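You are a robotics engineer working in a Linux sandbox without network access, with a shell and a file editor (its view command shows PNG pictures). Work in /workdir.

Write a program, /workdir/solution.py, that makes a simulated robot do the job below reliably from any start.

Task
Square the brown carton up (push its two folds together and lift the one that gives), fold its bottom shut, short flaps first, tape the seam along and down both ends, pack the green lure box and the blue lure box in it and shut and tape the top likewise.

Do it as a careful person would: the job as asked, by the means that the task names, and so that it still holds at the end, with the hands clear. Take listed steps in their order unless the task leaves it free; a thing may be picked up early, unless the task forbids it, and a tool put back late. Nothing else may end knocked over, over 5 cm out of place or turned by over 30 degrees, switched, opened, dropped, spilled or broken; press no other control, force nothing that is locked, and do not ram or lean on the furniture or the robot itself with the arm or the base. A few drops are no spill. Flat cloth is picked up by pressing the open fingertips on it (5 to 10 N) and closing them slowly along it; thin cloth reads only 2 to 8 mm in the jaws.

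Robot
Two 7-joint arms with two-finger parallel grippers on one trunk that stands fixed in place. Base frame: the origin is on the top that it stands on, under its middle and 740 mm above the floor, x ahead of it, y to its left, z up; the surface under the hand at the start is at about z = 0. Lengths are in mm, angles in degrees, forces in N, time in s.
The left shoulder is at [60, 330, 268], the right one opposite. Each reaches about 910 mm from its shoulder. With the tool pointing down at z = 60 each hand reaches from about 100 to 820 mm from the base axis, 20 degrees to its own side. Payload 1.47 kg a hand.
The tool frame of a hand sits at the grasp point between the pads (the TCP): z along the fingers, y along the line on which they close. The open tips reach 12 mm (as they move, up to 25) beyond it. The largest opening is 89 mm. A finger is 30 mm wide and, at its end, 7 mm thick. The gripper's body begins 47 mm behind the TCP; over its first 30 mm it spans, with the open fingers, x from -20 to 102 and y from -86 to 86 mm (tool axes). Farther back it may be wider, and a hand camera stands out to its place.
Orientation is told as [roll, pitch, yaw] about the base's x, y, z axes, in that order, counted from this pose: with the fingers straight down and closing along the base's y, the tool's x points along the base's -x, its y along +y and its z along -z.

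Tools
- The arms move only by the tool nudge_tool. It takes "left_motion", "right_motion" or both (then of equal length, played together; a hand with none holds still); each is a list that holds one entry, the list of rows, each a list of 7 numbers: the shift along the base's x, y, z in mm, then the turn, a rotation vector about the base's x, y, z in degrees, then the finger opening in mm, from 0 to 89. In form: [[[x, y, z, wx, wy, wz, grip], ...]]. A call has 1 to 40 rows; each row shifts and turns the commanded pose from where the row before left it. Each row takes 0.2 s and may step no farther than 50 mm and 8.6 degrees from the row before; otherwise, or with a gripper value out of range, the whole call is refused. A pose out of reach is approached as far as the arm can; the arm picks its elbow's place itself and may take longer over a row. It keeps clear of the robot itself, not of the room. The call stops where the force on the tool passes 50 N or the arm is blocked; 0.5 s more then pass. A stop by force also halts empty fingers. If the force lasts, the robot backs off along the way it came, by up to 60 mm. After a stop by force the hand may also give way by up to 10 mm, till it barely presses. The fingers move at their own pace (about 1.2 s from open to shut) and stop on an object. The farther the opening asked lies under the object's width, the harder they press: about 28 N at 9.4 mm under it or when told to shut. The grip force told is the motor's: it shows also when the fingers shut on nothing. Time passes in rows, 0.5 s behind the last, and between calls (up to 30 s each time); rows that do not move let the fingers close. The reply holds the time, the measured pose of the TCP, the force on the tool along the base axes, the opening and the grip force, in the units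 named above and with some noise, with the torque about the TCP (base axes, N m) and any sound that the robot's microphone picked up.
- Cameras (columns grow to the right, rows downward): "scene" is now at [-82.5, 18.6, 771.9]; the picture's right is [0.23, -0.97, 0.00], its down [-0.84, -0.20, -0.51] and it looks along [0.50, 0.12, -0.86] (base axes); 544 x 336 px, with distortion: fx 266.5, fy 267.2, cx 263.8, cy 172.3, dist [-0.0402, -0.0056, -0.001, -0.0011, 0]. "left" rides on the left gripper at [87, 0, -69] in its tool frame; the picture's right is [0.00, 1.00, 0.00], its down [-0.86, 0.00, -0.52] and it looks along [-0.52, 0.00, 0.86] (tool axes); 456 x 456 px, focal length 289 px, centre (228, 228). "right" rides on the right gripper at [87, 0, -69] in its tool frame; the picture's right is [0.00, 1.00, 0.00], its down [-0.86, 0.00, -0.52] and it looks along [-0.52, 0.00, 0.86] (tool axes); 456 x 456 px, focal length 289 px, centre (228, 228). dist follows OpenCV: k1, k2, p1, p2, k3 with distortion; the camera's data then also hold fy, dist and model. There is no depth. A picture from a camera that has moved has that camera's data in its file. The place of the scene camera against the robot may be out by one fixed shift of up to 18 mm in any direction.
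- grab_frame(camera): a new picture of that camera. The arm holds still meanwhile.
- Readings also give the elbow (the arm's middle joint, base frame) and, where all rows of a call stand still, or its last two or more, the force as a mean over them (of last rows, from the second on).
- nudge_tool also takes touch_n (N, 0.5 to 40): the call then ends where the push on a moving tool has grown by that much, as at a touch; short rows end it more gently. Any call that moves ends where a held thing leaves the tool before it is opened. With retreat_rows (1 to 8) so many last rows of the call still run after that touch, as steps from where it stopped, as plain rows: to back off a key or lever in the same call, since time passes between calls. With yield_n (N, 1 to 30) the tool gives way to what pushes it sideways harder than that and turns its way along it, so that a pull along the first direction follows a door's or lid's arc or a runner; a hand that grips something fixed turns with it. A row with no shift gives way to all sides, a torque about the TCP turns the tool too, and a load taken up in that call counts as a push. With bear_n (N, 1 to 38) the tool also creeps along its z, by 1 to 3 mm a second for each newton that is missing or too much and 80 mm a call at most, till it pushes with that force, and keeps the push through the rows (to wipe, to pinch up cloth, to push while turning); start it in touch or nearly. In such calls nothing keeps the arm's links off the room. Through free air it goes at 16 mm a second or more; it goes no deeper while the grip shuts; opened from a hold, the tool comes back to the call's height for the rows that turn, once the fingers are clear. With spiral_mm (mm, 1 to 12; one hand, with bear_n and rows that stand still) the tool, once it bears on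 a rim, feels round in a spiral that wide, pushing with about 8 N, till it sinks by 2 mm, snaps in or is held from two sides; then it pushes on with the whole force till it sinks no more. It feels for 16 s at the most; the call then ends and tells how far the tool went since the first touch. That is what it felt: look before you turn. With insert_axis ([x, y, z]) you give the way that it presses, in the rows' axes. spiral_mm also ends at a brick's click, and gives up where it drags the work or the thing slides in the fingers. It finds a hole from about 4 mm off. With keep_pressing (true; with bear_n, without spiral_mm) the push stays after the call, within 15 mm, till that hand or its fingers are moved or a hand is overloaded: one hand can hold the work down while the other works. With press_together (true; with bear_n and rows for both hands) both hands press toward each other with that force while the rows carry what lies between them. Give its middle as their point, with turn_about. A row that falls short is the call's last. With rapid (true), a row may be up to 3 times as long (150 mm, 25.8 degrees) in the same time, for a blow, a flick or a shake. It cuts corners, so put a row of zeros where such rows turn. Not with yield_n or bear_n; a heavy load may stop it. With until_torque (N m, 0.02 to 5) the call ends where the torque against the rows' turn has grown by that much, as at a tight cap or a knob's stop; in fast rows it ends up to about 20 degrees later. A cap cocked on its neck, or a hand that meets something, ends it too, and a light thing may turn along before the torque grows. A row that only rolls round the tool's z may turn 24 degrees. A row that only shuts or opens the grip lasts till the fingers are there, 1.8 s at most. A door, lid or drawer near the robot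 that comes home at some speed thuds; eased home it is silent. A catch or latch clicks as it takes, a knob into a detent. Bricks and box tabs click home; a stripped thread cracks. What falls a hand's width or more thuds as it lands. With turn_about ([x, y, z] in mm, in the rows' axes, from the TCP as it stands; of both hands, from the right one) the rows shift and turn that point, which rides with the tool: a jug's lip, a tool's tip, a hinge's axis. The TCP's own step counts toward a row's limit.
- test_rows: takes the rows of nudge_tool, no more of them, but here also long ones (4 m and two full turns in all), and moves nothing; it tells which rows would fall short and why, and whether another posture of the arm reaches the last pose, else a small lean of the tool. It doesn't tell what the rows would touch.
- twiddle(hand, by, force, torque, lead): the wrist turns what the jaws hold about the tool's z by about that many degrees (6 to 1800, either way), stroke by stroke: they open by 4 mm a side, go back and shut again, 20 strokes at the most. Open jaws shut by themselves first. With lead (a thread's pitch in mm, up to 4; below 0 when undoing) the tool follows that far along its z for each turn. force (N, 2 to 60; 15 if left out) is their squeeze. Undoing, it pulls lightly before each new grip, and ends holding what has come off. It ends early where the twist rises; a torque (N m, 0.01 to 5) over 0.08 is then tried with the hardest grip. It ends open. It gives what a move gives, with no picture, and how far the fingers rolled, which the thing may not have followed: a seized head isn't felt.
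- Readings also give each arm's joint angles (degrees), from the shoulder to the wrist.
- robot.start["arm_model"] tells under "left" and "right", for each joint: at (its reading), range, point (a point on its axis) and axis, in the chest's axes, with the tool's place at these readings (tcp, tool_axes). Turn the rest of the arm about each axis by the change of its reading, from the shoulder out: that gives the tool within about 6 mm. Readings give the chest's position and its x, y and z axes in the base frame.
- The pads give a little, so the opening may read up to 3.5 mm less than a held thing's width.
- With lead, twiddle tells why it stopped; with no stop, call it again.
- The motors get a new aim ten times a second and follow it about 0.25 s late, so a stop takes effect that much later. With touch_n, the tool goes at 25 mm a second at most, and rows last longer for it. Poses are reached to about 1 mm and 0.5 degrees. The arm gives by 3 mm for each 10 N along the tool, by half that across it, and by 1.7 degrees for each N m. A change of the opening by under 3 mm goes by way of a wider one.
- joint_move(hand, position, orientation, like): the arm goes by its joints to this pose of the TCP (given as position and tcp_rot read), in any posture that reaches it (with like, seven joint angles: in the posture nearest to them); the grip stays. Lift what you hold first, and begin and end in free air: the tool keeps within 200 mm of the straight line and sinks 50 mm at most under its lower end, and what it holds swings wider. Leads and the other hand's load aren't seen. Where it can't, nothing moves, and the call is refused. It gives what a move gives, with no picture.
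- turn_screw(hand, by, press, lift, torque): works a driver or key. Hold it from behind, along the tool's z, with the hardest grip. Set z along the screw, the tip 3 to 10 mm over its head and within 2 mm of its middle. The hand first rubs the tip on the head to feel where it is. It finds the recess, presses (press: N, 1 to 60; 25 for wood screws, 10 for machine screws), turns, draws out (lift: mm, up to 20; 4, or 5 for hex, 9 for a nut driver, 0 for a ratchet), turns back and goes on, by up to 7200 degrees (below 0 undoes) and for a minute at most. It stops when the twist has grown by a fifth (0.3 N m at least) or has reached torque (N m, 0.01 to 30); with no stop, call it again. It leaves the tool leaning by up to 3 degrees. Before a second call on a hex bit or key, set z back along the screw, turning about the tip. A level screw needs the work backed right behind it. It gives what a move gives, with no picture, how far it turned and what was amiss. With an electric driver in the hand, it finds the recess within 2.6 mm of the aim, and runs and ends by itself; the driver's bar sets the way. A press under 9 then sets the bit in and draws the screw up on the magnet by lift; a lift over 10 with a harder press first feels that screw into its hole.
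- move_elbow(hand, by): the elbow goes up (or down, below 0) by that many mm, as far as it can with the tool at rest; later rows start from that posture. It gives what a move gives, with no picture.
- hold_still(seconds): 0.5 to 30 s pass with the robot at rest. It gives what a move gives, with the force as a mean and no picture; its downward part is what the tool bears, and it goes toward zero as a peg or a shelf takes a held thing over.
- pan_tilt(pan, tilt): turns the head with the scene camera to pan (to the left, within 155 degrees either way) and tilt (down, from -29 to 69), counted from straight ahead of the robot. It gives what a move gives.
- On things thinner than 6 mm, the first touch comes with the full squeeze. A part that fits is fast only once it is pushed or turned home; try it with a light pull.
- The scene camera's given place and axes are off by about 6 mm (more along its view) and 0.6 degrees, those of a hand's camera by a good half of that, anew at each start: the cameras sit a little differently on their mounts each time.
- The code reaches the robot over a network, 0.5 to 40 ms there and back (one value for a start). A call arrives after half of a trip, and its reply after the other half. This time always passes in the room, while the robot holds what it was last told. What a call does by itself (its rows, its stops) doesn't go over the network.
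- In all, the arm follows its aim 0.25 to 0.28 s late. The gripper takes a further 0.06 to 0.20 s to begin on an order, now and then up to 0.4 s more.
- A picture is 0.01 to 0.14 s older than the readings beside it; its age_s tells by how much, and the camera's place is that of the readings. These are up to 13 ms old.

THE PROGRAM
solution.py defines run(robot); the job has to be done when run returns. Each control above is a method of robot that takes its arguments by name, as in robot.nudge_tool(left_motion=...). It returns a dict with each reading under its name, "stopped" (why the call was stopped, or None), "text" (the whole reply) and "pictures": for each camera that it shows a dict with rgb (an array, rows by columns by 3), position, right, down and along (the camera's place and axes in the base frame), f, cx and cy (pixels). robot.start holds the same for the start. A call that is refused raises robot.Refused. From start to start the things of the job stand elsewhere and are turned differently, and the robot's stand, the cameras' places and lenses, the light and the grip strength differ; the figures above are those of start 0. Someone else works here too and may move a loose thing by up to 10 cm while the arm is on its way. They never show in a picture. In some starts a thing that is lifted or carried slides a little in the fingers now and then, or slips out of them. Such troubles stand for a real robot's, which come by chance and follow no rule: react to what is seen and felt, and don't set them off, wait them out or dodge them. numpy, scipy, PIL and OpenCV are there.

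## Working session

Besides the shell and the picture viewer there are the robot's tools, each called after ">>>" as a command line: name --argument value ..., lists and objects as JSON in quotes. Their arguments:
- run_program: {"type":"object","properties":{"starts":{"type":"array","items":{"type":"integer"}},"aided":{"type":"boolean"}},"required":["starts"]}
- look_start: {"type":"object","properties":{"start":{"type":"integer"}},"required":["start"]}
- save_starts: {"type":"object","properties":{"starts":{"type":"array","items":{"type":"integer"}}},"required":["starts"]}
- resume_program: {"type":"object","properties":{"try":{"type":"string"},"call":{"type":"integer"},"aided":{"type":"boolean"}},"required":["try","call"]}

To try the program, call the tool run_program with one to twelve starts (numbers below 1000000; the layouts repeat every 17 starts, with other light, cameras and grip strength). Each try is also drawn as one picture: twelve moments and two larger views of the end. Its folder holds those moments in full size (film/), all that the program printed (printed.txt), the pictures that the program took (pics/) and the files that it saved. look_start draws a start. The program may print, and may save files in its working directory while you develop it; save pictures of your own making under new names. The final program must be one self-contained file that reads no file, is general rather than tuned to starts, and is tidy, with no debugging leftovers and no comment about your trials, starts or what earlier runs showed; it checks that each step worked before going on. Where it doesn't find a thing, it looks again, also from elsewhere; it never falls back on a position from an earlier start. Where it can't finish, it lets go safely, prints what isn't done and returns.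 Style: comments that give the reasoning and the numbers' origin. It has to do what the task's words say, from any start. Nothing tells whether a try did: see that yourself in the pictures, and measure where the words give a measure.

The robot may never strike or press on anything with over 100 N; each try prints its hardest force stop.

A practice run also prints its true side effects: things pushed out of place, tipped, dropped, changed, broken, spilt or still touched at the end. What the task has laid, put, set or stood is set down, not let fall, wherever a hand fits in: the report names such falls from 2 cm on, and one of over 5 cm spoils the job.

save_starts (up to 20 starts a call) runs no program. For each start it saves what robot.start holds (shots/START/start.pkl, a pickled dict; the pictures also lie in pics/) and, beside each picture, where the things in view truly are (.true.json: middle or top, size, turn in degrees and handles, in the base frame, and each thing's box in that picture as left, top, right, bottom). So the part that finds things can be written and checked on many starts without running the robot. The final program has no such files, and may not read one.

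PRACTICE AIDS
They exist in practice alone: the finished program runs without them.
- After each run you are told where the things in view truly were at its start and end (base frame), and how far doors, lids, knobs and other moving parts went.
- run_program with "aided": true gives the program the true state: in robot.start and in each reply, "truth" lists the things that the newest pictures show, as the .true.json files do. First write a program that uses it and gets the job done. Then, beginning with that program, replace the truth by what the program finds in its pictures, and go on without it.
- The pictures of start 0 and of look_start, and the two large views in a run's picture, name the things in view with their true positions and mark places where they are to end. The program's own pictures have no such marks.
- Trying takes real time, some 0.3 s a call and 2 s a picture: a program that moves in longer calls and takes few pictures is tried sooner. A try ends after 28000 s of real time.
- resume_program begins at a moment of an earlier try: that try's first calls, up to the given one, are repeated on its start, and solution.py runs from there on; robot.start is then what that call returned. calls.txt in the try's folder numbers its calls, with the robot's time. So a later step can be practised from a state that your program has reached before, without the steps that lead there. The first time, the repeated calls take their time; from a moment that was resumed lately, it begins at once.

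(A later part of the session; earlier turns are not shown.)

>>> run_program --starts '[88,91,92,93,94,95,96,97,98,99]' --aided true

```text
start 88: the program ran to its end; ended at 608 s after 328 calls; force stops 0; side effects: tape gun on the floor; picture: runs/084_start88/film.png
truly, at the start (base frame, mm): green lure box middle [201.0, 44.0, 16.0], turned -157.0 degrees; brown carton inside top [87.0, -140.0, 79.0], turned -102.0 degrees; blue lure box middle [188.0, 212.0, 16.0], turned 109.0 degrees; yellow wiping cloth middle [581.0, 126.0, 22.0]; carton leaflet middle [550.0, -220.0, 133.0], turned -93.0 degrees; red sock middle [437.0, 313.0, 22.0]; washing basket middle [622.0, 214.0, 25.0], turned -90.0 degrees; blue wiping cloth middle [623.0, 269.0, 21.0]; red tape gun middle [239.0, -555.0, 29.0], turned 17.0 degrees; teal t-shirt middle [626.0, -629.0, 39.0]; shirt basket middle [622.0, -626.0, 35.0], turned -90.0 degrees; brown carton back top flap middle [172.0, -312.0, 11.0], turned to 0.0 degrees (shut 90.0, open 0.0); brown carton left top flap middle [206.0, -130.0, 8.0], turned to 0.0 degrees (shut 90.0, open 0.0)
truly, at the end (base frame, mm): brown carton middle [217.0, -22.0, 119.0], turned -92.0 degrees; green lure box middle [71.0, 120.0, 16.0], turned 180.0 degrees; brown carton inside top [293.0, -25.0, 156.0], turned -92.0 degrees; blue lure box middle [235.0, 243.0, 16.0], turned 90.0 degrees; red sock middle [437.0, 313.0, 22.0]; red sock middle [421.0, -720.0, 24.0]; brown carton right wall middle [290.0, -138.0, 119.0], turned to 89.0 degrees (shut 90.0, open 0.0); carton leaflet middle [550.0, -220.0, 133.0], turned -93.0 degrees; brown carton left wall middle [297.0, 86.0, 119.0], turned to 89.0 degrees (shut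 90.0, open 0.0); brown carton right bottom flap middle [292.0, -100.0, 158.0], turned to 90.0 degrees (shut 90.0, open 0.0); brown carton left bottom flap middle [295.0, 48.0, 158.0], turned to 90.0 degrees (shut 90.0, open 0.0); teal t-shirt middle [626.0, -629.0, 39.0]
truly, parts that move: brown carton back top flap turns from 90 (shut) to 0 (open) degrees: 0 at the start, -0.5 to 3 on the way, 0.2 at the end; brown carton left top flap turns from 90 (shut) to 0 (open) degrees: 0 at the start, -0.3 to 0.4 on the way, -0.3 at the end; brown carton front top flap turns from 90 (shut) to 0 (open) degrees: 0 at the start, -0.8 to 2 on the way, 1.5 at the end; brown carton left wall turns from 90 (shut) to 0 (open) degrees: 2 at the start, 2 to 131 on the way, 89 at the end; brown carton left bottom flap turns from 90 (shut) to 0 (open) degrees: 0 at the start, -5.6 to 144.6 on the way, 90 at the end; brown carton front bottom flap turns from 90 (shut) to 0 (open) degrees: 0 at the start, 0 to 90.3 on the way, 90.3 at the end; brown carton back wall turns from 90 (shut) to 0 (open) degrees: 178 at the start, 49 to 178 on the way, 91 at the end; brown carton back bottom flap turns from 90 (shut) to 0 (open) degrees: 0 at the start, 0 to 90.3 on the way, 90 at the end
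Could not tape the bottom: the tape gun has slid in the fingers.
Could not tape the bottom: DROPPED at spot 1.
Could not tape the bottom: the tape gun is not to be seen on the bench.
Could not tape the bottom: the tape gun is not to be seen on the bench.
Could not tape the bottom: the tape gun is not to be seen on the bench.
Not done: tape the bottom; turn the carton over; pack the green lure box; pack the blue lure box; fold the top; tape the top; put the tape gun back

start 91: the program ran to its end; ended at 909 s after 506 calls; force stops 0; side effects: none; picture: runs/084_start91/film.png
truly, at the start (base frame, mm): green lure box middle [229.0, 78.0, 16.0], turned -177.0 degrees; brown carton inside top [194.0, -87.0, 79.0], turned -88.0 degrees; blue lure box middle [218.0, 293.0, 16.0], turned -147.0 degrees; carton leaflet middle [576.0, -156.0, 133.0], turned -81.0 degrees; yellow wiping cloth middle [581.0, 176.0, 22.0]; brown carton back top flap middle [318.0, -232.0, 11.0], turned to 0.0 degrees (shut 90.0, open 0.0); brown carton front top flap middle [312.0, -82.0, 2.0], turned to 0.0 degrees (shut 90.0, open 0.0); brown carton left top flap middle [307.0, -47.0, 8.0], turned to 0.0 degrees (shut 90.0, open 0.0); red sock middle [437.0, 363.0, 22.0]; washing basket middle [622.0, 264.0, 25.0], turned -90.0 degrees; brown carton back wall middle [237.0, -235.0, 11.0], turned to 178.0 degrees (shut 90.0, open 0.0); brown carton left wall middle [229.0, -51.0, 8.0], turned to 2.0 degrees (shut 90.0, open 0.0); blue wiping cloth middle [623.0, 319.0, 21.0]; brown carton back bottom flap middle [156.0, -239.0, 11.0], turned to 0.0 degrees (shut 90.0, open 0.0); brown carton left bottom flap middle [152.0, -54.0, 8.0], turned to 0.0 degrees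 (shut 90.0, open 0.0); brown carton front bottom flap middle [149.0, -89.0, 2.0], turned to 0.0 degrees (shut 90.0, open 0.0)
truly, at the end (base frame, mm): brown carton middle [383.0, -32.0, 45.0], turned -89.0 degrees; green lure box middle [310.0, -30.0, 23.0], turned 121.0 degrees; brown carton inside top [306.0, -33.0, 8.0], turned -89.0 degrees; blue lure box middle [308.0, -36.0, 55.0], turned -60.0 degrees; red tape gun middle [185.0, -490.0, 29.0], turned -13.0 degrees; red sock middle [437.0, 363.0, 22.0]; red sock middle [421.0, -670.0, 24.0]; teal t-shirt middle [626.0, -579.0, 39.0]; shirt basket middle [622.0, -576.0, 35.0], turned -90.0 degrees; brown carton right wall middle [307.0, -146.0, 45.0], turned to 89.3 degrees (shut 90.0, open 0.0)
truly, parts that move: brown carton back top flap turns from 90 (shut) to 0 (open) degrees: 0 at the start, 0 to 90.3 on the way, 90.1 at the end; brown carton front top flap turns from 90 (shut) to 0 (open) degrees: 0 at the start, -2.2 to 90.3 on the way, 90.1 at the end; brown carton left top flap turns from 90 (shut) to 0 (open) degrees: 0 at the start, 0 to 94.7 on the way, 89.8 at the end; brown carton back wall turns from 90 (shut) to 0 (open) degrees: 178 at the start, 50.1 to 178 on the way, 90.7 at the end; brown carton left wall turns from 90 (shut) to 0 (open) degrees: 2 at the start, 2 to 129.9 on the way, 89.3 at the end; brown carton back bottom flap turns from 90 (shut) to 0 (open) degrees: 0 at the start, -1.2 to 90.3 on the way, 90 at the end; brown carton left bottom flap turns from 90 (shut) to 0 (open) degrees: 0 at the start, -6.1 to 146 on the way, 89.7 at the end; brown carton front bottom flap turns from 90 (shut) to 0 (open) degrees: 0 at the start, 0 to 90.3 on the way, 90 at the end
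Could not slide the carton into place and set the head camera: what the left hand held has slipped out.
Could not tape the bottom: stopped in row 8 (right hand): the held thing left the tool; the commanded pose is now the measured one.
Could not tape the bottom: DROPPED at spot 3.
Could not fetch the tape gun: the right hand cannot reach [ 195. -280.  148.].
The carton is packed and taped.

start 92: the program ran to its end; ended at 1225 s after 651 calls; force stops 0; side effects: none; picture: runs/084_start92/film.png
truly, at the start (base frame, mm): green lure box middle [192.0, 120.0, 16.0], turned 162.0 degrees; brown carton inside top [113.0, -149.0, 79.0], turned -72.0 degrees; blue lure box middle [249.0, 267.0, 16.0], turned 92.0 degrees; carton leaflet middle [596.0, -173.0, 133.0], turned -96.0 degrees; yellow wiping cloth middle [581.0, 176.0, 22.0]; brown carton back top flap middle [272.0, -254.0, 11.0], turned to 0.0 degrees (shut 90.0, open 0.0); red sock middle [437.0, 363.0, 22.0]; washing basket middle [622.0, 264.0, 25.0], turned -90.0 degrees; blue wiping cloth middle [623.0, 319.0, 21.0]; brown carton front top flap middle [225.0, -112.0, 2.0], turned to 0.0 degrees (shut 90.0, open 0.0); brown carton back wall middle [195.0, -280.0, 11.0], turned to 178.0 degrees (shut 90.0, open 0.0); brown carton left top flap middle [210.0, -80.0, 8.0], turned to 0.0 degrees (shut 90.0, open 0.0); brown carton left wall middle [137.0, -104.0, 8.0], turned to 2.0 degrees (shut 90.0, open 0.0); red tape gun middle [275.0, -505.0, 29.0], turned 17.0 degrees; brown carton back bottom flap middle [118.0, -305.0, 11.0], turned to 0.0 degrees (shut 90.0, open 0.0)
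truly, at the end (base frame, mm): brown carton middle [384.0, -30.0, 45.0], turned -89.0 degrees; green lure box middle [311.0, -38.0, 23.0], turned -59.0 degrees; blue lure box middle [308.0, -22.0, 55.0], turned 121.0 degrees; red tape gun middle [271.0, -510.0, 29.0], turned 13.0 degrees; red sock middle [437.0, 363.0, 22.0]; red sock middle [421.0, -670.0, 24.0]; teal t-shirt middle [626.0, -579.0, 39.0]; shirt basket middle [622.0, -576.0, 35.0], turned -90.0 degrees
truly, parts that move: brown carton back top flap turns from 90 (shut) to 0 (open) degrees: 0 at the start, 0 to 90.3 on the way, 90.1 at the end; brown carton front top flap turns from 90 (shut) to 0 (open) degrees: 0 at the start, -2.3 to 90.3 on the way, 90 at the end; brown carton back wall turns from 90 (shut) to 0 (open) degrees: 178 at the start, 49.4 to 178 on the way, 91 at the end; brown carton left top flap turns from 90 (shut) to 0 (open) degrees: 0 at the start, 0 to 96.1 on the way, 89.7 at the end; brown carton left wall turns from 90 (shut) to 0 (open) degrees: 2 at the start, 2 to 130.6 on the way, 89 at the end; brown carton back bottom flap turns from 90 (shut) to 0 (open) degrees: 0 at the start, -1.2 to 90.3 on the way, 90 at the end; brown carton right top flap turns from 90 (shut) to 0 (open) degrees: -0 at the start, -0 to 93.7 on the way, 89.7 at the end; brown carton right wall turns from 90 (shut) to 0 (open) degrees: 2 at the start, 2 to 130.6 on the way, 89 at the end
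Could not tape the bottom: DROPPED at spot 0.
Could not fetch the tape gun: the tape gun is not where it was.
Could not fetch the tape gun: the fingers met nothing to slide.
Could not fetch the tape gun: the gun is not to be seen as it should be.
Could not tape the bottom: the tape gun does not come to lie as it should.
The carton is packed and taped.

start 93: the program ran to its end; ended at 982 s after 531 calls; force stops 0; side effects: none; picture: runs/084_start93/film.png
truly, at the start (base frame, mm): green lure box middle [312.0, 116.0, 16.0], turned -176.0 degrees; brown carton inside top [133.0, -132.0, 79.0], turned -69.0 degrees; blue lure box middle [295.0, 238.0, 16.0], turned -19.0 degrees; carton leaflet middle [617.0, -185.0, 133.0], turned -91.0 degrees; brown carton back top flap middle [296.0, -230.0, 11.0], turned to 0.0 degrees (shut 90.0, open 0.0); red sock middle [437.0, 363.0, 22.0]; yellow wiping cloth middle [581.0, 176.0, 22.0]; brown carton front top flap middle [244.0, -90.0, 2.0], turned to 0.0 degrees (shut 90.0, open 0.0); brown carton left top flap middle [228.0, -59.0, 8.0], turned to 0.0 degrees (shut 90.0, open 0.0); brown carton back wall middle [220.0, -259.0, 11.0], turned to 178.0 degrees (shut 90.0, open 0.0); washing basket middle [622.0, 264.0, 25.0], turned -90.0 degrees; blue wiping cloth middle [624.0, 318.0, 21.0]; brown carton left wall middle [155.0, -86.0, 8.0], turned to 2.0 degrees (shut 90.0, open 0.0); brown carton back bottom flap middle [144.0, -288.0, 11.0], turned to 0.0 degrees (shut 90.0, open 0.0)
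truly, at the end (base frame, mm): brown carton middle [380.0, -29.0, 45.0], turned -90.0 degrees; green lure box middle [304.0, -32.0, 23.0], turned -58.0 degrees; blue lure box middle [303.0, -28.0, 55.0], turned -60.0 degrees; red sock middle [437.0, 363.0, 22.0]; red tape gun middle [176.0, -485.0, 29.0], turned -8.0 degrees; red sock middle [420.0, -670.0, 24.0]; teal t-shirt middle [626.0, -580.0, 39.0]; shirt basket middle [622.0, -576.0, 35.0], turned -90.0 degrees
truly, parts that move: brown carton back top flap turns from 90 (shut) to 0 (open) degrees: 0 at the start, 0 to 90.3 on the way, 90 at the end; brown carton front top flap turns from 90 (shut) to 0 (open) degrees: 0 at the start, -1.7 to 90.3 on the way, 90 at the end; brown carton left top flap turns from 90 (shut) to 0 (open) degrees: 0 at the start, 0 to 95.6 on the way, 89.7 at the end; brown carton back wall turns from 90 (shut) to 0 (open) degrees: 178 at the start, 49.2 to 178 on the way, 90.4 at the end; brown carton left wall turns from 90 (shut) to 0 (open) degrees: 2 at the start, 2 to 130.8 on the way, 89.6 at the end; brown carton back bottom flap turns from 90 (shut) to 0 (open) degrees: 0 at the start, -1.3 to 90.3 on the way, 90 at the end; brown carton right wall turns from 90 (shut) to 0 (open) degrees: 2 at the start, 2 to 130.8 on the way, 89.6 at the end; brown carton right top flap turns from 90 (shut) to 0 (open) degrees: -0 at the start, -0 to 93.2 on the way, 89.7 at the end
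Could not tape the bottom: DROPPED at spot 3.
Could not fetch the tape gun: the right hand cannot reach [ 185. -273.  148.].
The carton is packed and taped.

start 94: the program ran to its end; ended at 904 s after 508 calls; force stops 0; side effects: none; picture: runs/084_start94/film.png
truly, at the start (base frame, mm): green lure box middle [262.0, 151.0, 16.0], turned 1.0 degrees; brown carton inside top [112.0, -154.0, 79.0], turned -100.0 degrees; blue lure box middle [255.0, 330.0, 16.0], turned -124.0 degrees; carton leaflet middle [574.0, -167.0, 133.0], turned -93.0 degrees; brown carton left top flap middle [231.0, -140.0, 8.0], turned to 0.0 degrees (shut 90.0, open 0.0); brown carton front top flap middle [228.0, -175.0, 2.0], turned to 0.0 degrees (shut 90.0, open 0.0); red sock middle [437.0, 363.0, 22.0]; yellow wiping cloth middle [581.0, 176.0, 22.0]; brown carton left wall middle [154.0, -126.0, 8.0], turned to 2.0 degrees (shut 90.0, open 0.0); brown carton back top flap middle [202.0, -323.0, 11.0], turned to 0.0 degrees (shut 90.0, open 0.0); washing basket middle [622.0, 264.0, 25.0], turned -90.0 degrees; blue wiping cloth middle [623.0, 319.0, 21.0]; brown carton back wall middle [122.0, -308.0, 11.0], turned to 178.0 degrees (shut 90.0, open 0.0); brown carton left bottom flap middle [78.0, -112.0, 8.0], turned to 0.0 degrees (shut 90.0, open 0.0); brown carton front bottom flap middle [68.0, -146.0, 2.0], turned to 0.0 degrees (shut 90.0, open 0.0)
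truly, at the end (base frame, mm): brown carton middle [379.0, -30.0, 45.0], turned -89.0 degrees; green lure box middle [302.0, -28.0, 23.0], turned 122.0 degrees; blue lure box middle [302.0, -28.0, 55.0], turned -59.0 degrees; red tape gun middle [194.0, -513.0, 29.0], turned -4.0 degrees; red sock middle [437.0, 363.0, 22.0]; red sock middle [421.0, -670.0, 24.0]; teal t-shirt middle [638.0, -582.0, 39.0]; shirt basket middle [634.0, -579.0, 35.0], turned -90.0 degrees
truly, parts that move: brown carton left top flap turns from 90 (shut) to 0 (open) degrees: 0 at the start, 0 to 95.5 on the way, 89.7 at the end; brown carton front top flap turns from 90 (shut) to 0 (open) degrees: 0 at the start, -2.2 to 90.3 on the way, 90 at the end; brown carton left wall turns from 90 (shut) to 0 (open) degrees: 2 at the start, 2 to 130.9 on the way, 89.6 at the end; brown carton back top flap turns from 90 (shut) to 0 (open) degrees: 0 at the start, 0 to 90.3 on the way, 90 at the end; brown carton back wall turns from 90 (shut) to 0 (open) degrees: 178 at the start, 49.1 to 178 on the way, 90.4 at the end; brown carton left bottom flap turns from 90 (shut) to 0 (open) degrees: 0 at the start, -5.9 to 147.6 on the way, 89.7 at the end; brown carton front bottom flap turns from 90 (shut) to 0 (open) degrees: 0 at the start, 0 to 90.3 on the way, 90 at the end; brown carton back bottom flap turns from 90 (shut) to 0 (open) degrees: 0 at the start, -1.3 to 90.3 on the way, 90 at the end
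Could not tape the bottom: DROPPED at spot 0.
Could not pack the blue lure box: the fingers landed on something beside the blue lure box.
The carton is packed and taped.

start 95: the program ran to its end; ended at 913 s after 513 calls; force stops 0; side effects: none; picture: runs/084_start95/film.png
truly, at the start (base frame, mm): green lure box middle [239.0, 184.0, 16.0], turned 12.0 degrees; brown carton inside top [93.0, -15.0, 79.0], turned -86.0 degrees; blue lure box middle [215.0, 334.0, 16.0], turned 152.0 degrees; carton leaflet middle [584.0, -113.0, 133.0], turned -91.0 degrees; teal t-shirt middle [626.0, -530.0, 39.0]; shirt basket middle [622.0, -526.0, 35.0], turned -90.0 degrees; red sock middle [420.0, -620.0, 24.0]; red tape gun middle [187.0, -471.0, 29.0], turned 7.0 degrees; brown carton back top flap middle [221.0, -156.0, 11.0], turned to 0.0 degrees (shut 90.0, open 0.0)
truly, at the end (base frame, mm): brown carton middle [384.0, -30.0, 45.0], turned -89.0 degrees; green lure box middle [309.0, -20.0, 23.0], turned -59.0 degrees; blue lure box middle [311.0, -37.0, 55.0], turned 121.0 degrees; red sock middle [437.0, 413.0, 22.0]; red tape gun middle [190.0, -478.0, 29.0], turned 6.0 degrees; red sock middle [420.0, -620.0, 24.0]; teal t-shirt middle [626.0, -530.0, 39.0]; shirt basket middle [622.0, -526.0, 35.0], turned -90.0 degrees
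truly, parts that move: brown carton back top flap turns from 90 (shut) to 0 (open) degrees: 0 at the start, 0 to 90.3 on the way, 90 at the end; brown carton back wall turns from 90 (shut) to 0 (open) degrees: 178 at the start, 49.2 to 178 on the way, 90.1 at the end; brown carton back bottom flap turns from 90 (shut) to 0 (open) degrees: 0 at the start, -1.2 to 90.3 on the way, 90 at the end; brown carton front top flap turns from 90 (shut) to 0 (open) degrees: 0 at the start, -2 to 90.3 on the way, 90 at the end; brown carton left top flap turns from 90 (shut) to 0 (open) degrees: 0 at the start, 0 to 94.9 on the way, 89.7 at the end; brown carton left wall turns from 90 (shut) to 0 (open) degrees: 2 at the start, 2 to 130.8 on the way, 89.9 at the end; brown carton front bottom flap turns from 90 (shut) to 0 (open) degrees: 0 at the start, 0 to 90.3 on the way, 90 at the end; brown carton left bottom flap turns from 90 (shut) to 0 (open) degrees: 0 at the start, -5.9 to 145.8 on the way, 89.7 at the end
Could not tape the bottom: DROPPED at spot 4.
Could not pack the blue lure box: the lure box has landed on something.
The carton is packed and taped.

start 96: the program ran to its end; ended at 898 s after 479 calls; force stops 0; side effects: none; picture: runs/084_start96/film.png
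truly, at the start (base frame, mm): green lure box middle [227.0, 159.0, 16.0], turned 157.0 degrees; brown carton inside top [112.0, -88.0, 79.0], turned -114.0 degrees; blue lure box middle [273.0, 328.0, 16.0], turned 38.0 degrees; carton leaflet middle [565.0, -162.0, 133.0], turned -87.0 degrees; red sock middle [437.0, 363.0, 22.0]; brown carton left top flap middle [231.0, -103.0, 8.0], turned to 0.0 degrees (shut 90.0, open 0.0); yellow wiping cloth middle [581.0, 176.0, 22.0]; brown carton front top flap middle [220.0, -136.0, 2.0], turned to 0.0 degrees (shut 90.0, open 0.0); blue wiping cloth middle [623.0, 319.0, 21.0]; brown carton left wall middle [160.0, -71.0, 8.0], turned to 2.0 degrees (shut 90.0, open 0.0); washing basket middle [622.0, 264.0, 25.0], turned -90.0 degrees; brown carton back top flap middle [160.0, -273.0, 11.0], turned to 0.0 degrees (shut 90.0, open 0.0); brown carton left bottom flap middle [90.0, -40.0, 8.0], turned to 0.0 degrees (shut 90.0, open 0.0)
truly, at the end (base frame, mm): brown carton middle [377.0, -33.0, 45.0], turned -88.0 degrees; green lure box middle [303.0, -36.0, 23.0], turned 121.0 degrees; blue lure box middle [298.0, -29.0, 55.0], turned 122.0 degrees; red tape gun middle [264.0, -513.0, 29.0], turned 13.0 degrees; red sock middle [437.0, 363.0, 22.0]; red sock middle [421.0, -670.0, 24.0]; teal t-shirt middle [633.0, -580.0, 38.0]; shirt basket middle [630.0, -577.0, 35.0], turned -92.0 degrees; brown carton right wall middle [303.0, -146.0, 45.0], turned to 90.5 degrees (shut 90.0, open 0.0)
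truly, parts that move: brown carton left top flap turns from 90 (shut) to 0 (open) degrees: 0 at the start, 0 to 95.8 on the way, 89.7 at the end; brown carton front top flap turns from 90 (shut) to 0 (open) degrees: 0 at the start, -1.5 to 90.3 on the way, 90 at the end; brown carton left wall turns from 90 (shut) to 0 (open) degrees: 2 at the start, 2 to 130.7 on the way, 90.5 at the end; brown carton back top flap turns from 90 (shut) to 0 (open) degrees: 0 at the start, 0 to 90.3 on the way, 90 at the end; brown carton left bottom flap turns from 90 (shut) to 0 (open) degrees: 0 at the start, -6 to 146.7 on the way, 89.7 at the end; brown carton right top flap turns from 90 (shut) to 0 (open) degrees: -0 at the start, -0 to 94 on the way, 89.7 at the end; brown carton front bottom flap turns from 90 (shut) to 0 (open) degrees: 0 at the start, 0 to 90.3 on the way, 90 at the end; brown carton back bottom flap turns from 90 (shut) to 0 (open) degrees: 0 at the start, -1.3 to 90.3 on the way, 90 at the end
Could not tape the bottom: DROPPED at spot 4.
The carton is packed and taped.

start 97: the program ran to its end; ended at 692 s after 343 calls; force stops 0; side effects: tape gun on the floor; picture: runs/084_start97/film.png
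truly, at the start (base frame, mm): green lure box middle [311.0, 236.0, 16.0], turned -118.0 degrees; brown carton inside top [129.0, -136.0, 79.0], turned -67.0 degrees; blue lure box middle [183.0, 260.0, 16.0], turned 107.0 degrees; carton leaflet middle [584.0, -159.0, 133.0], turned -89.0 degrees; red sock middle [437.0, 363.0, 22.0]; yellow wiping cloth middle [581.0, 176.0, 22.0]; washing basket middle [622.0, 264.0, 25.0], turned -90.0 degrees; blue wiping cloth middle [624.0, 318.0, 21.0]; teal t-shirt middle [626.0, -580.0, 39.0]; shirt basket middle [622.0, -576.0, 35.0], turned -90.0 degrees; brown carton back top flap middle [297.0, -226.0, 11.0], turned to 0.0 degrees (shut 90.0, open 0.0); brown carton back wall middle [222.0, -259.0, 11.0], turned to 178.0 degrees (shut 90.0, open 0.0); brown carton left top flap middle [220.0, -58.0, 8.0], turned to 0.0 degrees (shut 90.0, open 0.0); red sock middle [420.0, -670.0, 24.0]
truly, at the end (base frame, mm): brown carton middle [216.0, -26.0, 119.0], turned -91.0 degrees; green lure box middle [88.0, 120.0, 16.0], turned -180.0 degrees; brown carton inside top [293.0, -27.0, 156.0], turned -91.0 degrees; blue lure box middle [183.0, 260.0, 16.0], turned 107.0 degrees; red sock middle [437.0, 363.0, 22.0]; red sock middle [420.0, -670.0, 24.0]; brown carton right wall middle [292.0, -140.0, 119.0], turned to 89.0 degrees (shut 90.0, open 0.0); brown carton left wall middle [294.0, 84.0, 119.0], turned to 89.0 degrees (shut 90.0, open 0.0); brown carton right bottom flap middle [292.0, -102.0, 158.0], turned to 90.0 degrees (shut 90.0, open 0.0); teal t-shirt middle [626.0, -580.0, 39.0]; brown carton left bottom flap middle [293.0, 45.0, 158.0], turned to 90.0 degrees (shut 90.0, open 0.0); shirt basket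 middle [622.0, -576.0, 35.0], turned -90.0 degrees
truly, parts that move: brown carton back top flap turns from 90 (shut) to 0 (open) degrees: 0 at the start, 0 to 2.5 on the way, 0.1 at the end; brown carton back wall turns from 90 (shut) to 0 (open) degrees: 178 at the start, 48.9 to 178 on the way, 91 at the end; brown carton left top flap turns from 90 (shut) to 0 (open) degrees: 0 at the start, 0 to 0.9 on the way, 0.9 at the end; brown carton front top flap turns from 90 (shut) to 0 (open) degrees: 0 at the start, -0.8 to 1.8 on the way, 1.5 at the end; brown carton left wall turns from 90 (shut) to 0 (open) degrees: 2 at the start, 2 to 131 on the way, 89 at the end; brown carton back bottom flap turns from 90 (shut) to 0 (open) degrees: 0 at the start, 0 to 90.3 on the way, 90 at the end; brown carton front bottom flap turns from 90 (shut) to 0 (open) degrees: 0 at the start, 0 to 90.3 on the way, 90.3 at the end; brown carton left bottom flap turns from 90 (shut) to 0 (open) degrees: 0 at the start, -5.9 to 147.3 on the way, 90 at the end
Could not tape the bottom: DROPPED at spot 5.
Could not fetch the tape gun: the right hand has no room.
Could not tape the bottom: stopped in row 9 (right hand): the held thing left the tool; the commanded pose is now the measured one.
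Could not tape the bottom: the tape gun is not to be seen on the bench.
Could not tape the bottom: the tape gun is not to be seen on the bench.
Could not tape the bottom: the tape gun is not to be seen on the bench.
Not done: tape the bottom; turn the carton over; pack the green lure box; pack the blue lure box; fold the top; tape the top; put the tape gun back

start 98: the program ran to its end; ended at 856 s after 468 calls; force stops 0; side effects: none; picture: runs/084_start98/film.png
truly, at the start (base frame, mm): green lure box middle [299.0, 163.0, 16.0], turned 111.0 degrees; brown carton inside top [121.0, -77.0, 79.0], turned -73.0 degrees; blue lure box middle [111.0, 149.0, 16.0], turned -171.0 degrees; carton leaflet middle [583.0, -216.0, 133.0], turned -82.0 degrees; brown carton back top flap middle [279.0, -184.0, 11.0], turned to 0.0 degrees (shut 90.0, open 0.0); red sock middle [437.0, 313.0, 22.0]; brown carton back wall middle [202.0, -209.0, 11.0], turned to 178.0 degrees (shut 90.0, open 0.0); brown carton front top flap middle [234.0, -41.0, 2.0], turned to 0.0 degrees (shut 90.0, open 0.0); brown carton left top flap middle [220.0, -9.0, 8.0], turned to 0.0 degrees (shut 90.0, open 0.0); yellow wiping cloth middle [581.0, 126.0, 22.0]; blue wiping cloth middle [624.0, 268.0, 21.0]; washing basket middle [622.0, 214.0, 25.0], turned -90.0 degrees; brown carton left wall middle [146.0, -32.0, 8.0], turned to 2.0 degrees (shut 90.0, open 0.0); brown carton back bottom flap middle [124.0, -233.0, 11.0], turned to 0.0 degrees (shut 90.0, open 0.0); brown carton front bottom flap middle [79.0, -90.0, 2.0], turned to 0.0 degrees (shut 90.0, open 0.0); brown carton left bottom flap middle [72.0, -55.0, 8.0], turned to 0.0 degrees (shut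 90.0, open 0.0)
truly, at the end (base frame, mm): brown carton middle [380.0, -29.0, 45.0], turned -89.0 degrees; green lure box middle [305.0, -36.0, 23.0], turned 121.0 degrees; brown carton inside top [303.0, -30.0, 8.0], turned -89.0 degrees; red tape gun middle [206.0, -565.0, 29.0], turned 32.0 degrees; red sock middle [437.0, 313.0, 22.0]; red sock middle [420.0, -720.0, 24.0]; carton leaflet middle [583.0, -216.0, 133.0], turned -82.0 degrees; teal t-shirt middle [626.0, -630.0, 39.0]
truly, parts that move: brown carton back top flap turns from 90 (shut) to 0 (open) degrees: 0 at the start, 0 to 90.3 on the way, 90.1 at the end; brown carton back wall turns from 90 (shut) to 0 (open) degrees: 178 at the start, 48.9 to 178 on the way, 90.2 at the end; brown carton front top flap turns from 90 (shut) to 0 (open) degrees: 0 at the start, -3 to 90.3 on the way, 90 at the end; brown carton left top flap turns from 90 (shut) to 0 (open) degrees: 0 at the start, 0 to 95.4 on the way, 89.8 at the end; brown carton left wall turns from 90 (shut) to 0 (open) degrees: 2 at the start, 2 to 131.1 on the way, 89.8 at the end; brown carton back bottom flap turns from 90 (shut) to 0 (open) degrees: 0 at the start, -0.9 to 90.3 on the way, 90 at the end; brown carton front bottom flap turns from 90 (shut) to 0 (open) degrees: 0 at the start, 0 to 90.3 on the way, 90 at the end; brown carton left bottom flap turns from 90 (shut) to 0 (open) degrees: 0 at the start, -6 to 146.1 on the way, 89.7 at the end
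Could not tape the bottom: DROPPED at spot 0.
The carton is packed and taped.

start 99: the program ran to its end; ended at 1231 s after 673 calls; force stops 0; side effects: none; picture: runs/084_start99/film.png
truly, at the start (base frame, mm): green lure box middle [220.0, 101.0, 16.0], turned -159.0 degrees; brown carton inside top [92.0, -118.0, 79.0], turned -103.0 degrees; blue lure box middle [290.0, 314.0, 16.0], turned -31.0 degrees; carton leaflet middle [589.0, -159.0, 133.0], turned -94.0 degrees; yellow wiping cloth middle [581.0, 176.0, 22.0]; red sock middle [437.0, 363.0, 22.0]; brown carton left top flap middle [211.0, -110.0, 8.0], turned to 0.0 degrees (shut 90.0, open 0.0); brown carton front top flap middle [207.0, -145.0, 2.0], turned to 0.0 degrees (shut 90.0, open 0.0); brown carton back top flap middle [174.0, -291.0, 11.0], turned to 0.0 degrees (shut 90.0, open 0.0); washing basket middle [622.0, 264.0, 25.0], turned -90.0 degrees; blue wiping cloth middle [623.0, 319.0, 21.0]; brown carton left wall middle [136.0, -92.0, 8.0], turned to 2.0 degrees (shut 90.0, open 0.0); brown carton back wall middle [95.0, -273.0, 11.0], turned to 178.0 degrees (shut 90.0, open 0.0); red tape gun middle [199.0, -486.0, 29.0], turned -13.0 degrees
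truly, at the end (base frame, mm): brown carton middle [376.0, -28.0, 45.0], turned -89.0 degrees; blue lure box middle [300.0, -38.0, 55.0], turned -59.0 degrees; red tape gun middle [202.0, -489.0, 29.0], turned -15.0 degrees; red sock middle [437.0, 363.0, 22.0]; red sock middle [421.0, -670.0, 24.0]; teal t-shirt middle [626.0, -579.0, 39.0]; shirt basket middle [622.0, -576.0, 35.0], turned -90.0 degrees
truly, parts that move: brown carton left top flap turns from 90 (shut) to 0 (open) degrees: 0 at the start, 0 to 96.2 on the way, 89.7 at the end; brown carton front top flap turns from 90 (shut) to 0 (open) degrees: 0 at the start, -1.5 to 90.3 on the way, 90 at the end; brown carton back top flap turns from 90 (shut) to 0 (open) degrees: 0 at the start, 0 to 90.3 on the way, 90 at the end; brown carton left wall turns from 90 (shut) to 0 (open) degrees: 2 at the start, 2 to 130.9 on the way, 89.9 at the end; brown carton back wall turns from 90 (shut) to 0 (open) degrees: 178 at the start, 49.1 to 178 on the way, 90.1 at the end; brown carton left bottom flap turns from 90 (shut) to 0 (open) degrees: 0 at the start, -6 to 147.7 on the way, 89.7 at the end; brown carton front bottom flap turns from 90 (shut) to 0 (open) degrees: 0 at the start, 0 to 90.3 on the way, 90 at the end; brown carton back bottom flap turns from 90 (shut) to 0 (open) degrees: 0 at the start, 0 to 90.3 on the way, 90 at the end
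Could not tape the bottom: DROPPED at spot 3.
Could not fetch the tape gun: the right hand cannot reach [ 170. -260.  148.].
Could not fetch the tape gun: a pose is out of reach.
Could not fetch the tape gun: the right hand cannot reach [ 179. -271.  148.].
Could not fetch the tape gun: a pose is out of reach.
Could not fetch the tape gun: the right hand cannot reach [ 181. -273.  148.].
Could not fetch the tape gun: a pose is out of reach.
Could not fetch the tape gun: the right hand cannot reach [ 189. -279.  148.].
Could not tape the bottom: the tape gun does not come to lie as it should.
The carton is packed and taped.
```

```bash
cd /workdir; g() { sed -E 's/(bbf|blue|brown|bw|fbf|green|lbf|rbf|lw|rw|[lrbf]tf)[:@][^ ]* //g' | cut -c1-150; }; awk '/===== 6/{f++} f>=1' runs/084_start97/log.txt | g | awk '/DROPPED/{f=1} f' | grep -vE "pic left|find_st|pic scene|joint L" | head -60
```

```text
TROUBLE DROPPED at spot 5 ["('tape the bottom', lambda: self.tape(HALF_OPEN)),", 'self.strip(carton)']
PRINT Could not tape the bottom: DROPPED at spot 5.
#182 378s nudge L [235 -12 293] F[-0.3 -0.3 -0.5] w88.7   
#183 380s joint R [ 345 -479  345] F[-0.6 -0.5  0. ] w0.0 g22 q[ 15 -38 -30 125 -17  87  -8]   
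===== 6 tape the bottom call 184
#185 384s nudge R [ 345 -478  345] F[-0.1  0.  -0.4] w59.6   
#186 384s pic right redt@[379,-273,27]y-129t176
   > find_gun (0 None None)
#195 398s joint R [ 212 -250  326] F[ 0.3 -0.2 -0.4] w59.6 q[ 46 -89   8 159 -14  88  45]   
#196 398s pic right redt@[379,-273,27]y-129t176
#197 399s joint R [ 344 -479  345] F[ 0.3  0.3 -0.3] w59.6 q[ 15 -37 -30 125 -17  87  -8]   
#198 401s joint R [ 192 -480  326] F[1.1 0.9 0. ] w59.6 q[-35 -82 -23 156  -2  81 -44]   
#199 401s pic right redt@[379,-273,27]y-129t176
#200 404s joint R [ 344 -478  344] F[-0.8 -1.3  0. ] w59.6 q[ 15 -38 -30 126 -17  87  -8]   
   > fallen_gun ([ 379.7 -271.6   55.2] ..)
#201 415s nudge R [ 345 -478  344] F[1.  0.2 0.7] w69.6   
PRINT Could not fetch the tape gun: the right hand has no room.
#202 415s pic right redt@[379,-273,27]y-129t176
   > find_gun (0 None None)
#211 428s joint R [ 211 -250  326] F[ 0.6  0.  -0.5] w69.6 q[ 46 -89   8 159 -14  88  45]   
#212 428s pic right redt@[379,-273,27]y-129t176
#213 431s joint R [ 344 -478  345] F[-0.3  0.1 -0.4] w69.6 q[ 14 -38 -29 126 -17  86  -8]   
#214 433s joint R [ 192 -480  326] F[0.  0.5 0.9] w69.6 q[-35 -82 -23 155  -2  81 -43]   
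#215 433s pic right redt@[379,-273,27]y-129t176
#216 436s joint R [ 344 -479  346] F[ 0.4  0.3 -0.4] w69.6 q[ 14 -38 -29 126 -16  87  -8]   
   > fallen_gun ([ 379.8 -271.4   55.2] ..)
#217 449s joint R [ 337 -287  184] F[-0.2  0.6 -0.7] w69.6 q[ 42 -39 -33 153 -18  65  62]   
#218 450s nudge R [ 336 -287   85] F[-0.3 -0.1  0.2] w88.4   
#219 452s nudge R [ 337 -286   70] F[-0.1  0.8  1.7] w88.6 {'touch_n': 3} STOP row 7 (right hand): the force on the tool changed by as much as  
#220 456s nudge R [ 294 -434   69] F[ 3.1  5.1 14.4] w89.1 {'bear_n': 16}  
#221 457s nudge R [ 288 -434  184] F[ 0.  -0.3  0. ] w88.6   
#222 458s joint R [ 345 -478  346] F[-0.1  0.6  0.4] w88.6 q[ 14 -37 -29 125 -16  87  -8]   
   > drag None
#223 458s pic right redt@[323,-395,27]y-90t176
   > find_gun (0 None None)
#232 471s joint R [ 212 -250  326] F[-1.   0.1  0. ] w88.6 q[ 46 -89   8 159 -14  88  45]   
#233 471s pic right redt@[323,-395,27]y-90t176
#234 474s joint R [ 344 -478  345] F[ 0.1 -0.1  0.1] w88.6 q[ 14 -38 -29 126 -16  87  -8]   
#235 476s joint R [ 192 -480  325] F[ 0.   0.7 -0.7] w88.6 q[-35 -82 -23 156  -2  81 -43]   
#236 476s pic right redt@[323,-395,27]y-90t176
#237 479s joint R [ 344 -478  345] F[0.3 0.4 0.1] w88.6 q[ 14 -38 -29 126 -16  86  -8]   
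   > fallen_gun ([ 322.  -392.7   55.2] ..)
#238 491s nudge R [ 345 -478  345] F[0.4 0.9 0. ] w69.6   
#239 495s joint R [ 338 -265  117] F[-0.4 -0.4  0.1] w69.6 q[ 35 -28 -23 161 -15  46 114]   
#240 495s pic right redt@[323,-395,27]y-90t176
   > fallen_gun ([ 322.9 -401.1   55.2] ..)
#241 510s nudge R [ 339 -273  117] F[0.1 0.7 0.4] w69.6   
#242 514s nudge R [ 339 -274   27] F[-0.1  0.2 -0.4] w69.6 {'touch_n': 6}  
#243 516s nudge R [ 339 -274   27] F[-0.3  1.1 -0.6] w22.1 g28   
#244 522s nudge R [ 313 -440  340] F[-0.9  0.5 -4.2] w22.1 g28   
#245 524s joint R [ 320 -516  360] F[ 0.6  0.3 -4.2] w22.1 g28 q[ 17 -20 -33 110 -21 106 152]   
#246 533s nudge R [ 151 -554  103] F[ 0.5 -0.3 -0.5] w22.1 g28   
#247 535s nudge R [ 146 -559   51] F[-0.9  3.9 30.6] w22.1 g28   
#248 537s nudge R [ 146 -558   52] F[-0.1  0.8 -0.3] w59.5   
#249 539s nudge R [ 131 -559  129] F[-0.1 -0.3 -0.6] w59.5   
#250 542s joint R [ 285 -416  254] F[-0.8 -0.2  0.4] w59.5 q[ 14 -49 -29 146 -15  84  56]   
#251 544s joint R [ 344 -478  345] F[-0.5  0.1  0.3] w59.5 q[ 14 -37 -29 125 -16  87  -8]   
   > lay_gun None
   > flip_gun None
#252 544s pic right redt@[255,-515,29]y13t0
```

View /workdir/runs/084_start97/film.png

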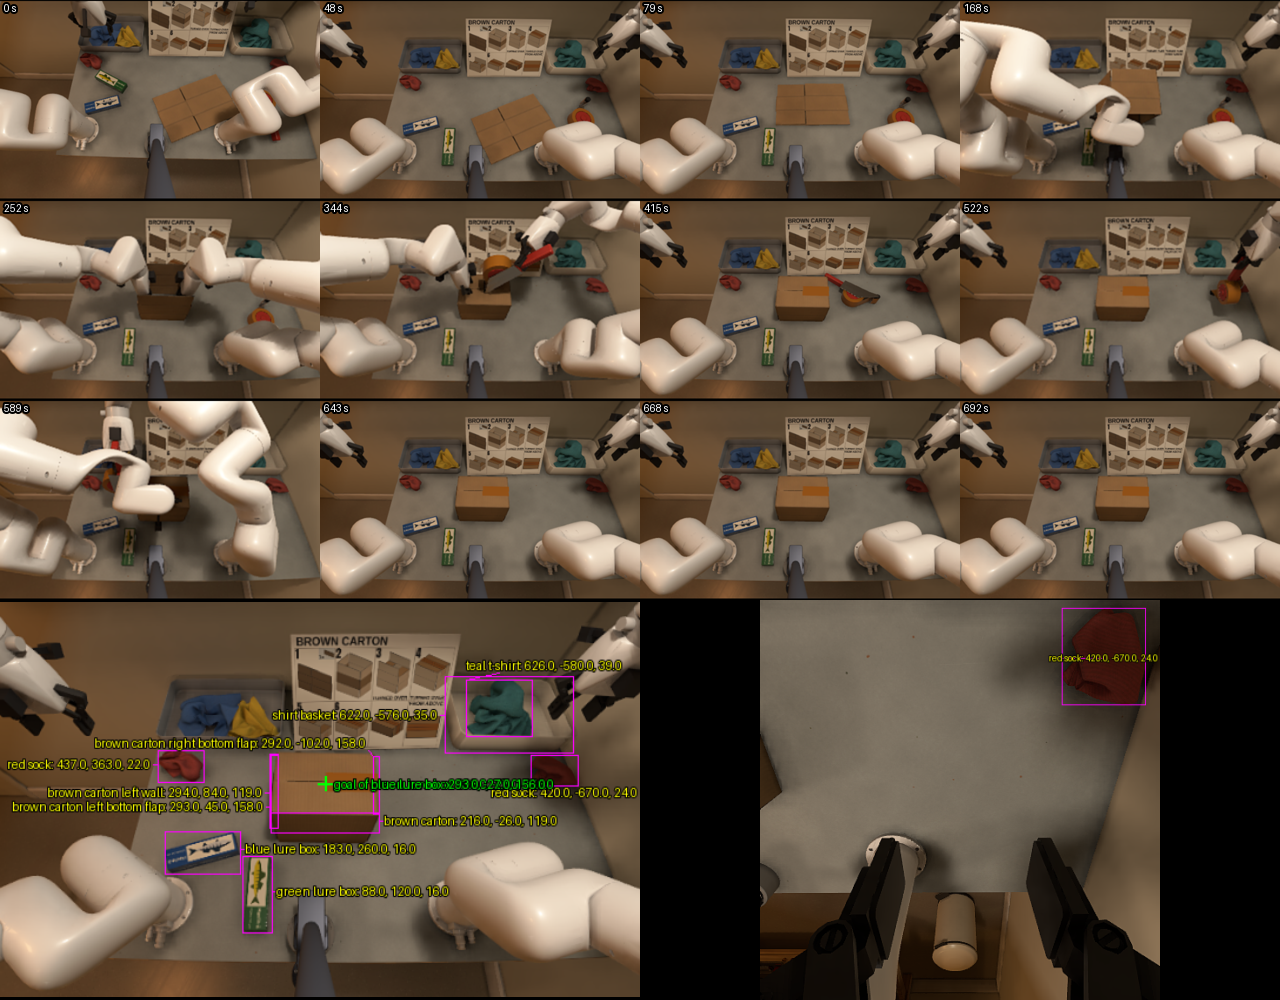

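```bash
cd /workdir; g() { sed -E 's/(bbf|blue|brown|bw|fbf|green|lbf|rbf|lw|rw|[lrbf]tf)[:@][^ ]* //g' | cut -c1-170; }; awk '/^#262 /{f=1} /^#293 /{f=0} f' runs/084_start97/log.txt | g; echo; awk '/===== 6/{f=1} f' runs/084_start88/log.txt | g | grep -B12 -A3 -E "^TROUBLE (the tape gun has|DROPPED)"
```

```text
#262 555s nudge R [ 210 -546   32] F[ 0.  -0.5 -0.1] w59.5 {'touch_n': 6}  
#263 556s nudge R [ 210 -546   32] F[0.  0.  0.1] w22.1 g28   
#264 556s pic right redt@[256,-517,29]y13t0
   > held_gun (45.50 [-51.  -17.   31.5])
#265 559s nudge R [ 230 -537  202] F[ 0.5 -0.9 -3.6] w22.1 g27   
#266 559s pic scene redt@[276,-508,198]y13t0
   > find_standing (0.97 [294.4 -29.3] y89.5 skew1.2 (90, 90, 90))
#267 564s joint R [ 296 -212  414] F[ 0.3  0.5 -3.7] w22.1 g28 q[ 59 -19 -54 110  30 121   0]   
#268 564s nudge L [302 445 331] F[0.4 0.  0.3] w88.7   
#269 567s joint L [236  -9 242] F[ 0.2 -0.8 -0.3] w88.7 q[ 97 -24 -18 140 -39  63 -81]   
#270 569s nudge L [236  -9 187] F[-0.3  0.5 -0.6] w88.7   
#271 570s nudge L [236  -9 182] F[1.1 0.6 3.4] w89.1   
#272 572s nudge L [237 -10 181] F[-0.3  5.9 15.6] w89.1   
#273 573s nudge L [237 -10 181] F[ 0.8  6.6 21.5] w89.5   
#274 574s nudge L [236 -10 181] F[ 0.3  7.9 25.1] w89.5   
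#275 576s nudge L [236  -9 181] F[ 0.3  0.1 20.2] w89.5   
#276 576s pic right redt@[293,-162,389]y90t90
   > held_gun (46.12 [-50.7 -17.   31.5])
#277 580s nudge R [298 146 318] F[-0.8  0.1 -3.8] w22.1 g28   
#278 582s nudge R [298 146 318] F[ 0.  -0.1 -4.2] w22.1 g28   
#279 583s nudge R [298 141 319] F[ 0.4 -0.4 -3.9] w22.1 g28   
#280 585s nudge R [299 136 319] F[ 0.1  0.4 -4.6] w22.1 g28   
#281 586s nudge R [298 132 320] F[-0.1  3.  -2.6] w22.1 g28   
#282 588s nudge R [298 130 321] F[ 0.6  4.2 -4.1] w22.1 g27  rip  
#283 589s nudge R [298 128 321] F[ 0.2  4.5 -4.6] w22.1 g28   
#284 590s nudge R [298 127 321] F[ 0.1  5.6 -4.9] w22.1 g28   
#285 592s nudge R [297 127 332] F[ 0.2  5.2 -5.6] w22.6 g28  rip  
#286 593s nudge R [297 127 344] F[ 0.5  5.4 -4.5] w22.6 g28  rip  
#287 596s nudge R [298  94 376] F[ 0.1 -0.4  0.3] w0.0 g23  snap thud STOP row 9 (right hand): the held thing left the tool; the commanded  
TROUBLE stopped in row 9 (right hand): the held thing left the tool; the commanded pose is now the measured one ["('tape the bottom', lambda: self.tape(HALF_OPEN)),", 'se
#288 596s pic scene rbf:90.0
PRINT Could not tape the bottom: stopped in row 9 (right hand): the held thing left the tool; the commanded pose is now the measured one.
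#289 597s nudge L [228  -8 290] F[-0.8 -0.9  0. ] w88.9  thud thud  
#290 604s joint L [218 106 594] F[-0.1  0.2  0.1] w88.9 q[ -10  -42   23   85 -155  -78  107]   
#291 608s joint L [301 445 331] F[-0.2 -0.3 -0.7] w88.9 q[ 32 -56 -33 133 -27  96   7]   
#292 610s joint R [ 249 -238  249] F[-0.3 -0.3  0.7] w0.0 g23 q[ 56   8 -43 120  11 121  24]   

#186 380s nudge L [305  37 202] F[-0.1 -1.  10. ] w47.6   
#187 381s nudge L [305  36 196] F[0.7 0.1 8.9] w48.0   
#188 383s nudge L [304  36 190] F[ 0.3  0.4 10.2] w48.0   
#189 384s nudge L [304  36 188] F[-1.1  1.9 15.8] w48.8   
#190 386s nudge L [306  36 188] F[-0.3  5.1 19.6] w50.0   
#191 388s nudge L [306  36 187] F[-2.6  2.8 21. ] w52.2   
#192 389s nudge L [306  36 186] F[-0.3  1.8 20.8] w52.9   
#193 391s nudge L [307  36 186] F[-0.1  3.9 23.5] w54.2   
#194 392s nudge L [307  36 187] F[-0.5  0.4 22.8] w53.6   
#195 396s joint R [ 305 -216  414] F[-0.1  1.3 -3.6] w22.1 g25 q[ 70 -21 -62 108  28 120   2]   
#196 396s pic right redt@[292,-166,388]y97t93
   > held_gun (54.29 [-49.3 -17.   31.5])
TROUBLE the tape gun has slid in the fingers ["('tape the bottom', lambda: self.tape(HALF_OPEN)),", 'self.tack(carton)']
#197 396s pic scene redt@[292,-166,387]y97t93
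PRINT Could not tape the bottom: the tape gun has slid in the fingers.
#198 396s pic right redt@[292,-166,387]y97t93
--
#260 503s nudge R [309 140 321] F[ 0.3  0.2 -4.8] w22.3 g24   
#261 504s nudge R [309 136 320] F[ 0.3  1.9 -3.8] w22.3 g25   
#262 506s nudge R [310 132 320] F[-1.1  1.9 -4.2] w22.3 g25   
#263 508s nudge R [310 129 320] F[-0.1  4.1 -4. ] w22.3 g25  rip  
#264 509s nudge R [310 127 320] F[ 0.3  6.  -3.3] w22.3 g25  rip  
#265 510s nudge R [309 127 332] F[ 0.1  5.5 -5.2] w22.4 g25  rip  
#266 512s nudge R [309 127 344] F[ 0.1  4.6 -3.3] w22.4 g25  rip  
#267 513s nudge R [309 126 343] F[ 0.9  6.3 -3.4] w22.4 g25   
#268 515s nudge R [308 102 373] F[ 0.1 -0.1 -4.3] w22.2 g25   
#269 516s nudge R [309 102 374] F[-0.1 -0.3 -0.2] w59.6  snap thud  
#270 519s hold_  thud  
#271 521s nudge R [309 102 374] F[-1.   0.6  0.7] w0.0 g16   
TROUBLE DROPPED at spot 1 ["('tape the bottom', lambda: self.tape(HALF_OPEN)),", 'self.strip(carton)']
#272 521s pic scene rbf:90.0
PRINT Could not tape the bottom: DROPPED at spot 1.
#273 522s nudge L [241  -4 292] F[0.1 0.7 1.4] w88.5   
```

```bash
cd /workdir; g() { sed -E 's/(bbf|bw|fbf|lbf|rbf|lw|rw|[lrbf]tf|redt)[:@][^ ]* ?//g' | cut -c1-190; }; for s in 94 95; do awk '/===== 9/{f=1} /===== 10/{f=0} f' runs/084_start$s/log.txt | g | grep -B9 -A16 "^TROUBLE" | grep -v joint; echo; done
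```

```text
#307 572s pic scene blue@[255,330,16]y-124t0 brown@[381,-34,45]y-90t90 green@[304,-31,24]y121t0 
   > find_lure blue (0.83 [256.  322.7  16. ] y57.0)
   > plan_lure blue (11.26 left y-123.0 0 ([305.1 -31.7  76. ] ..))
#308 576s nudge L [302 445 330] F[-1.7 -0.3  0.2] w80.0   
#310 578s pic left blue@[255,330,16]y-124t0 brown@[381,-34,45]y-90t90 green@[304,-31,24]y121t0 
   > lure_below left ([247.1 330.9  16. ] y57.0)
#311 579s nudge L [246 332  83] F[ 0.  -0.1  0.2] w80.0   
#312 582s nudge L [247 331  47] F[-0.2 -0.2  3.3] w80.2 {'touch_n': 6} STOP row 9 (left hand): the force on the tool changed by as much as w 
TROUBLE the fingers landed on something beside the blue lure box ["('pack the blue lure box', lambda: self.pack('blue')), ('fol", 'hand = self.carry_lure(name, plan, 190, 56)']
#313 582s pic scene blue@[189,286,16]y-124t0 brown@[381,-34,45]y-90t90 green@[304,-31,24]y121t0 
PRINT Could not pack the blue lure box: the fingers landed on something beside the blue lure box.
#314 584s nudge L [247 330 294] F[-0.1 -0.9 -0.3] w80.0   
===== 9 pack the blue lure box call 315
#316 587s pic scene blue@[189,286,16]y-124t0 brown@[381,-34,45]y-90t90 green@[304,-31,24]y121t0 
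   > find_standing (0.92 [305.1 -37.5] y90.1 skew0.5 (0, 0, 0))
#317 587s pic scene blue@[189,286,16]y-124t0 brown@[381,-34,45]y-90t90 green@[304,-31,24]y121t0 
#319 590s pic left blue@[189,286,16]y-124t0 brown@[381,-34,45]y-90t90 green@[304,-31,24]y121t0 
   > holds_lure False
#321 593s pic scene blue@[189,286,16]y-124t0 brown@[381,-34,45]y-90t90 green@[304,-31,24]y121t0 
   > find_lure blue (0.77 [192.4 278.5  16. ] y54.0)
   > plan_lure blue (0.25 right y54.0 0 ([305.1 -43.5  76. ] ..))
   > parking_place blue ([265. 315.  16.] y30.0)

#323 595s pic left blue@[215,334,16]y152t0 brown@[382,-36,45]y-90t90 green@[307,-24,24]y-60t0 
   > lure_below left ([217.4 335.4  16. ] y154.0)
#324 596s nudge L [246 322  82] F[-0.1 -0.2  0.5] w80.0   
#325 598s nudge L [246 322  37] F[-0.1  0.3  0.4] w80.0 {'touch_n': 6}  
#326 600s nudge L [245 322  37] F[ 0.4  0.8 -0.5] w49.0 g26   
#327 601s nudge L [252 321  80] F[ 0.9 -0.7 -1.2] w49.0 g26   
#328 602s nudge L [296 345  80] F[ 0.7  0.  -1. ] w49.0 g26   
#329 604s nudge L [296 345  57] F[ 0.5  0.5 -0.9] w49.0 g26 {'touch_n': 10}  
#330 605s nudge L [296 345  54] F[-1.1  1.  -0.1] w49.0 g27 {'touch_n': 3} STOP row 3 (left hand): the force on the tool changed by as much as w 
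TROUBLE the lure box has landed on something ["('pack the blue lure box', lambda: self.pack('blue')), ('fol", 'self.set_aside(name)']
#331 605s pic scene blue@[264,345,29]y180t9 brown@[382,-36,45]y-90t90 green@[307,-24,24]y-60t0 
PRINT Could not pack the blue lure box: the lure box has landed on something.
#332 606s nudge L [295 344  79] F[-0.3  0.  -1. ] w49.0 g26   
#333 607s nudge L [251 322  80] F[ 0.6 -0.1 -0.1] w49.0 g26   
#334 609s nudge L [248 323  59] F[5.7 5.3 3.4] w49.0 g26 {'touch_n': 10}  
#335 610s nudge L [248 324  50] F[ 1.6  1.9 -1.6] w49.5 g27 {'touch_n': 3} STOP row 6 (left hand): the force on the tool changed by as much as w 
#336 611s nudge L [248 324  49] F[-0.1  0.9  1.1] w75.3   
#337 613s nudge L [248 322 160] F[-0.1  0.4 -0.6] w75.3   
#338 615s nudge L [250 322 296] F[-0.8  0.7 -0.5] w75.3   
===== 9 pack the blue lure box call 339
#340 619s pic scene blue@[220,338,16]y151t0 brown@[382,-36,45]y-90t90 green@[307,-24,24]y-60t0 
   > find_standing (0.96 [309.  -34.6] y90.1 skew0.3 (0, 0, 0))
#341 619s pic scene blue@[220,338,16]y151t0 brown@[382,-36,45]y-90t90 green@[307,-24,24]y-60t0 
   > find_lure blue (0.70 [220.5 337.8  16. ] y150.0)
   > plan_lure blue (-999.90 left y150.0 0 ([309.1 -40.6  76. ] ..))
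```

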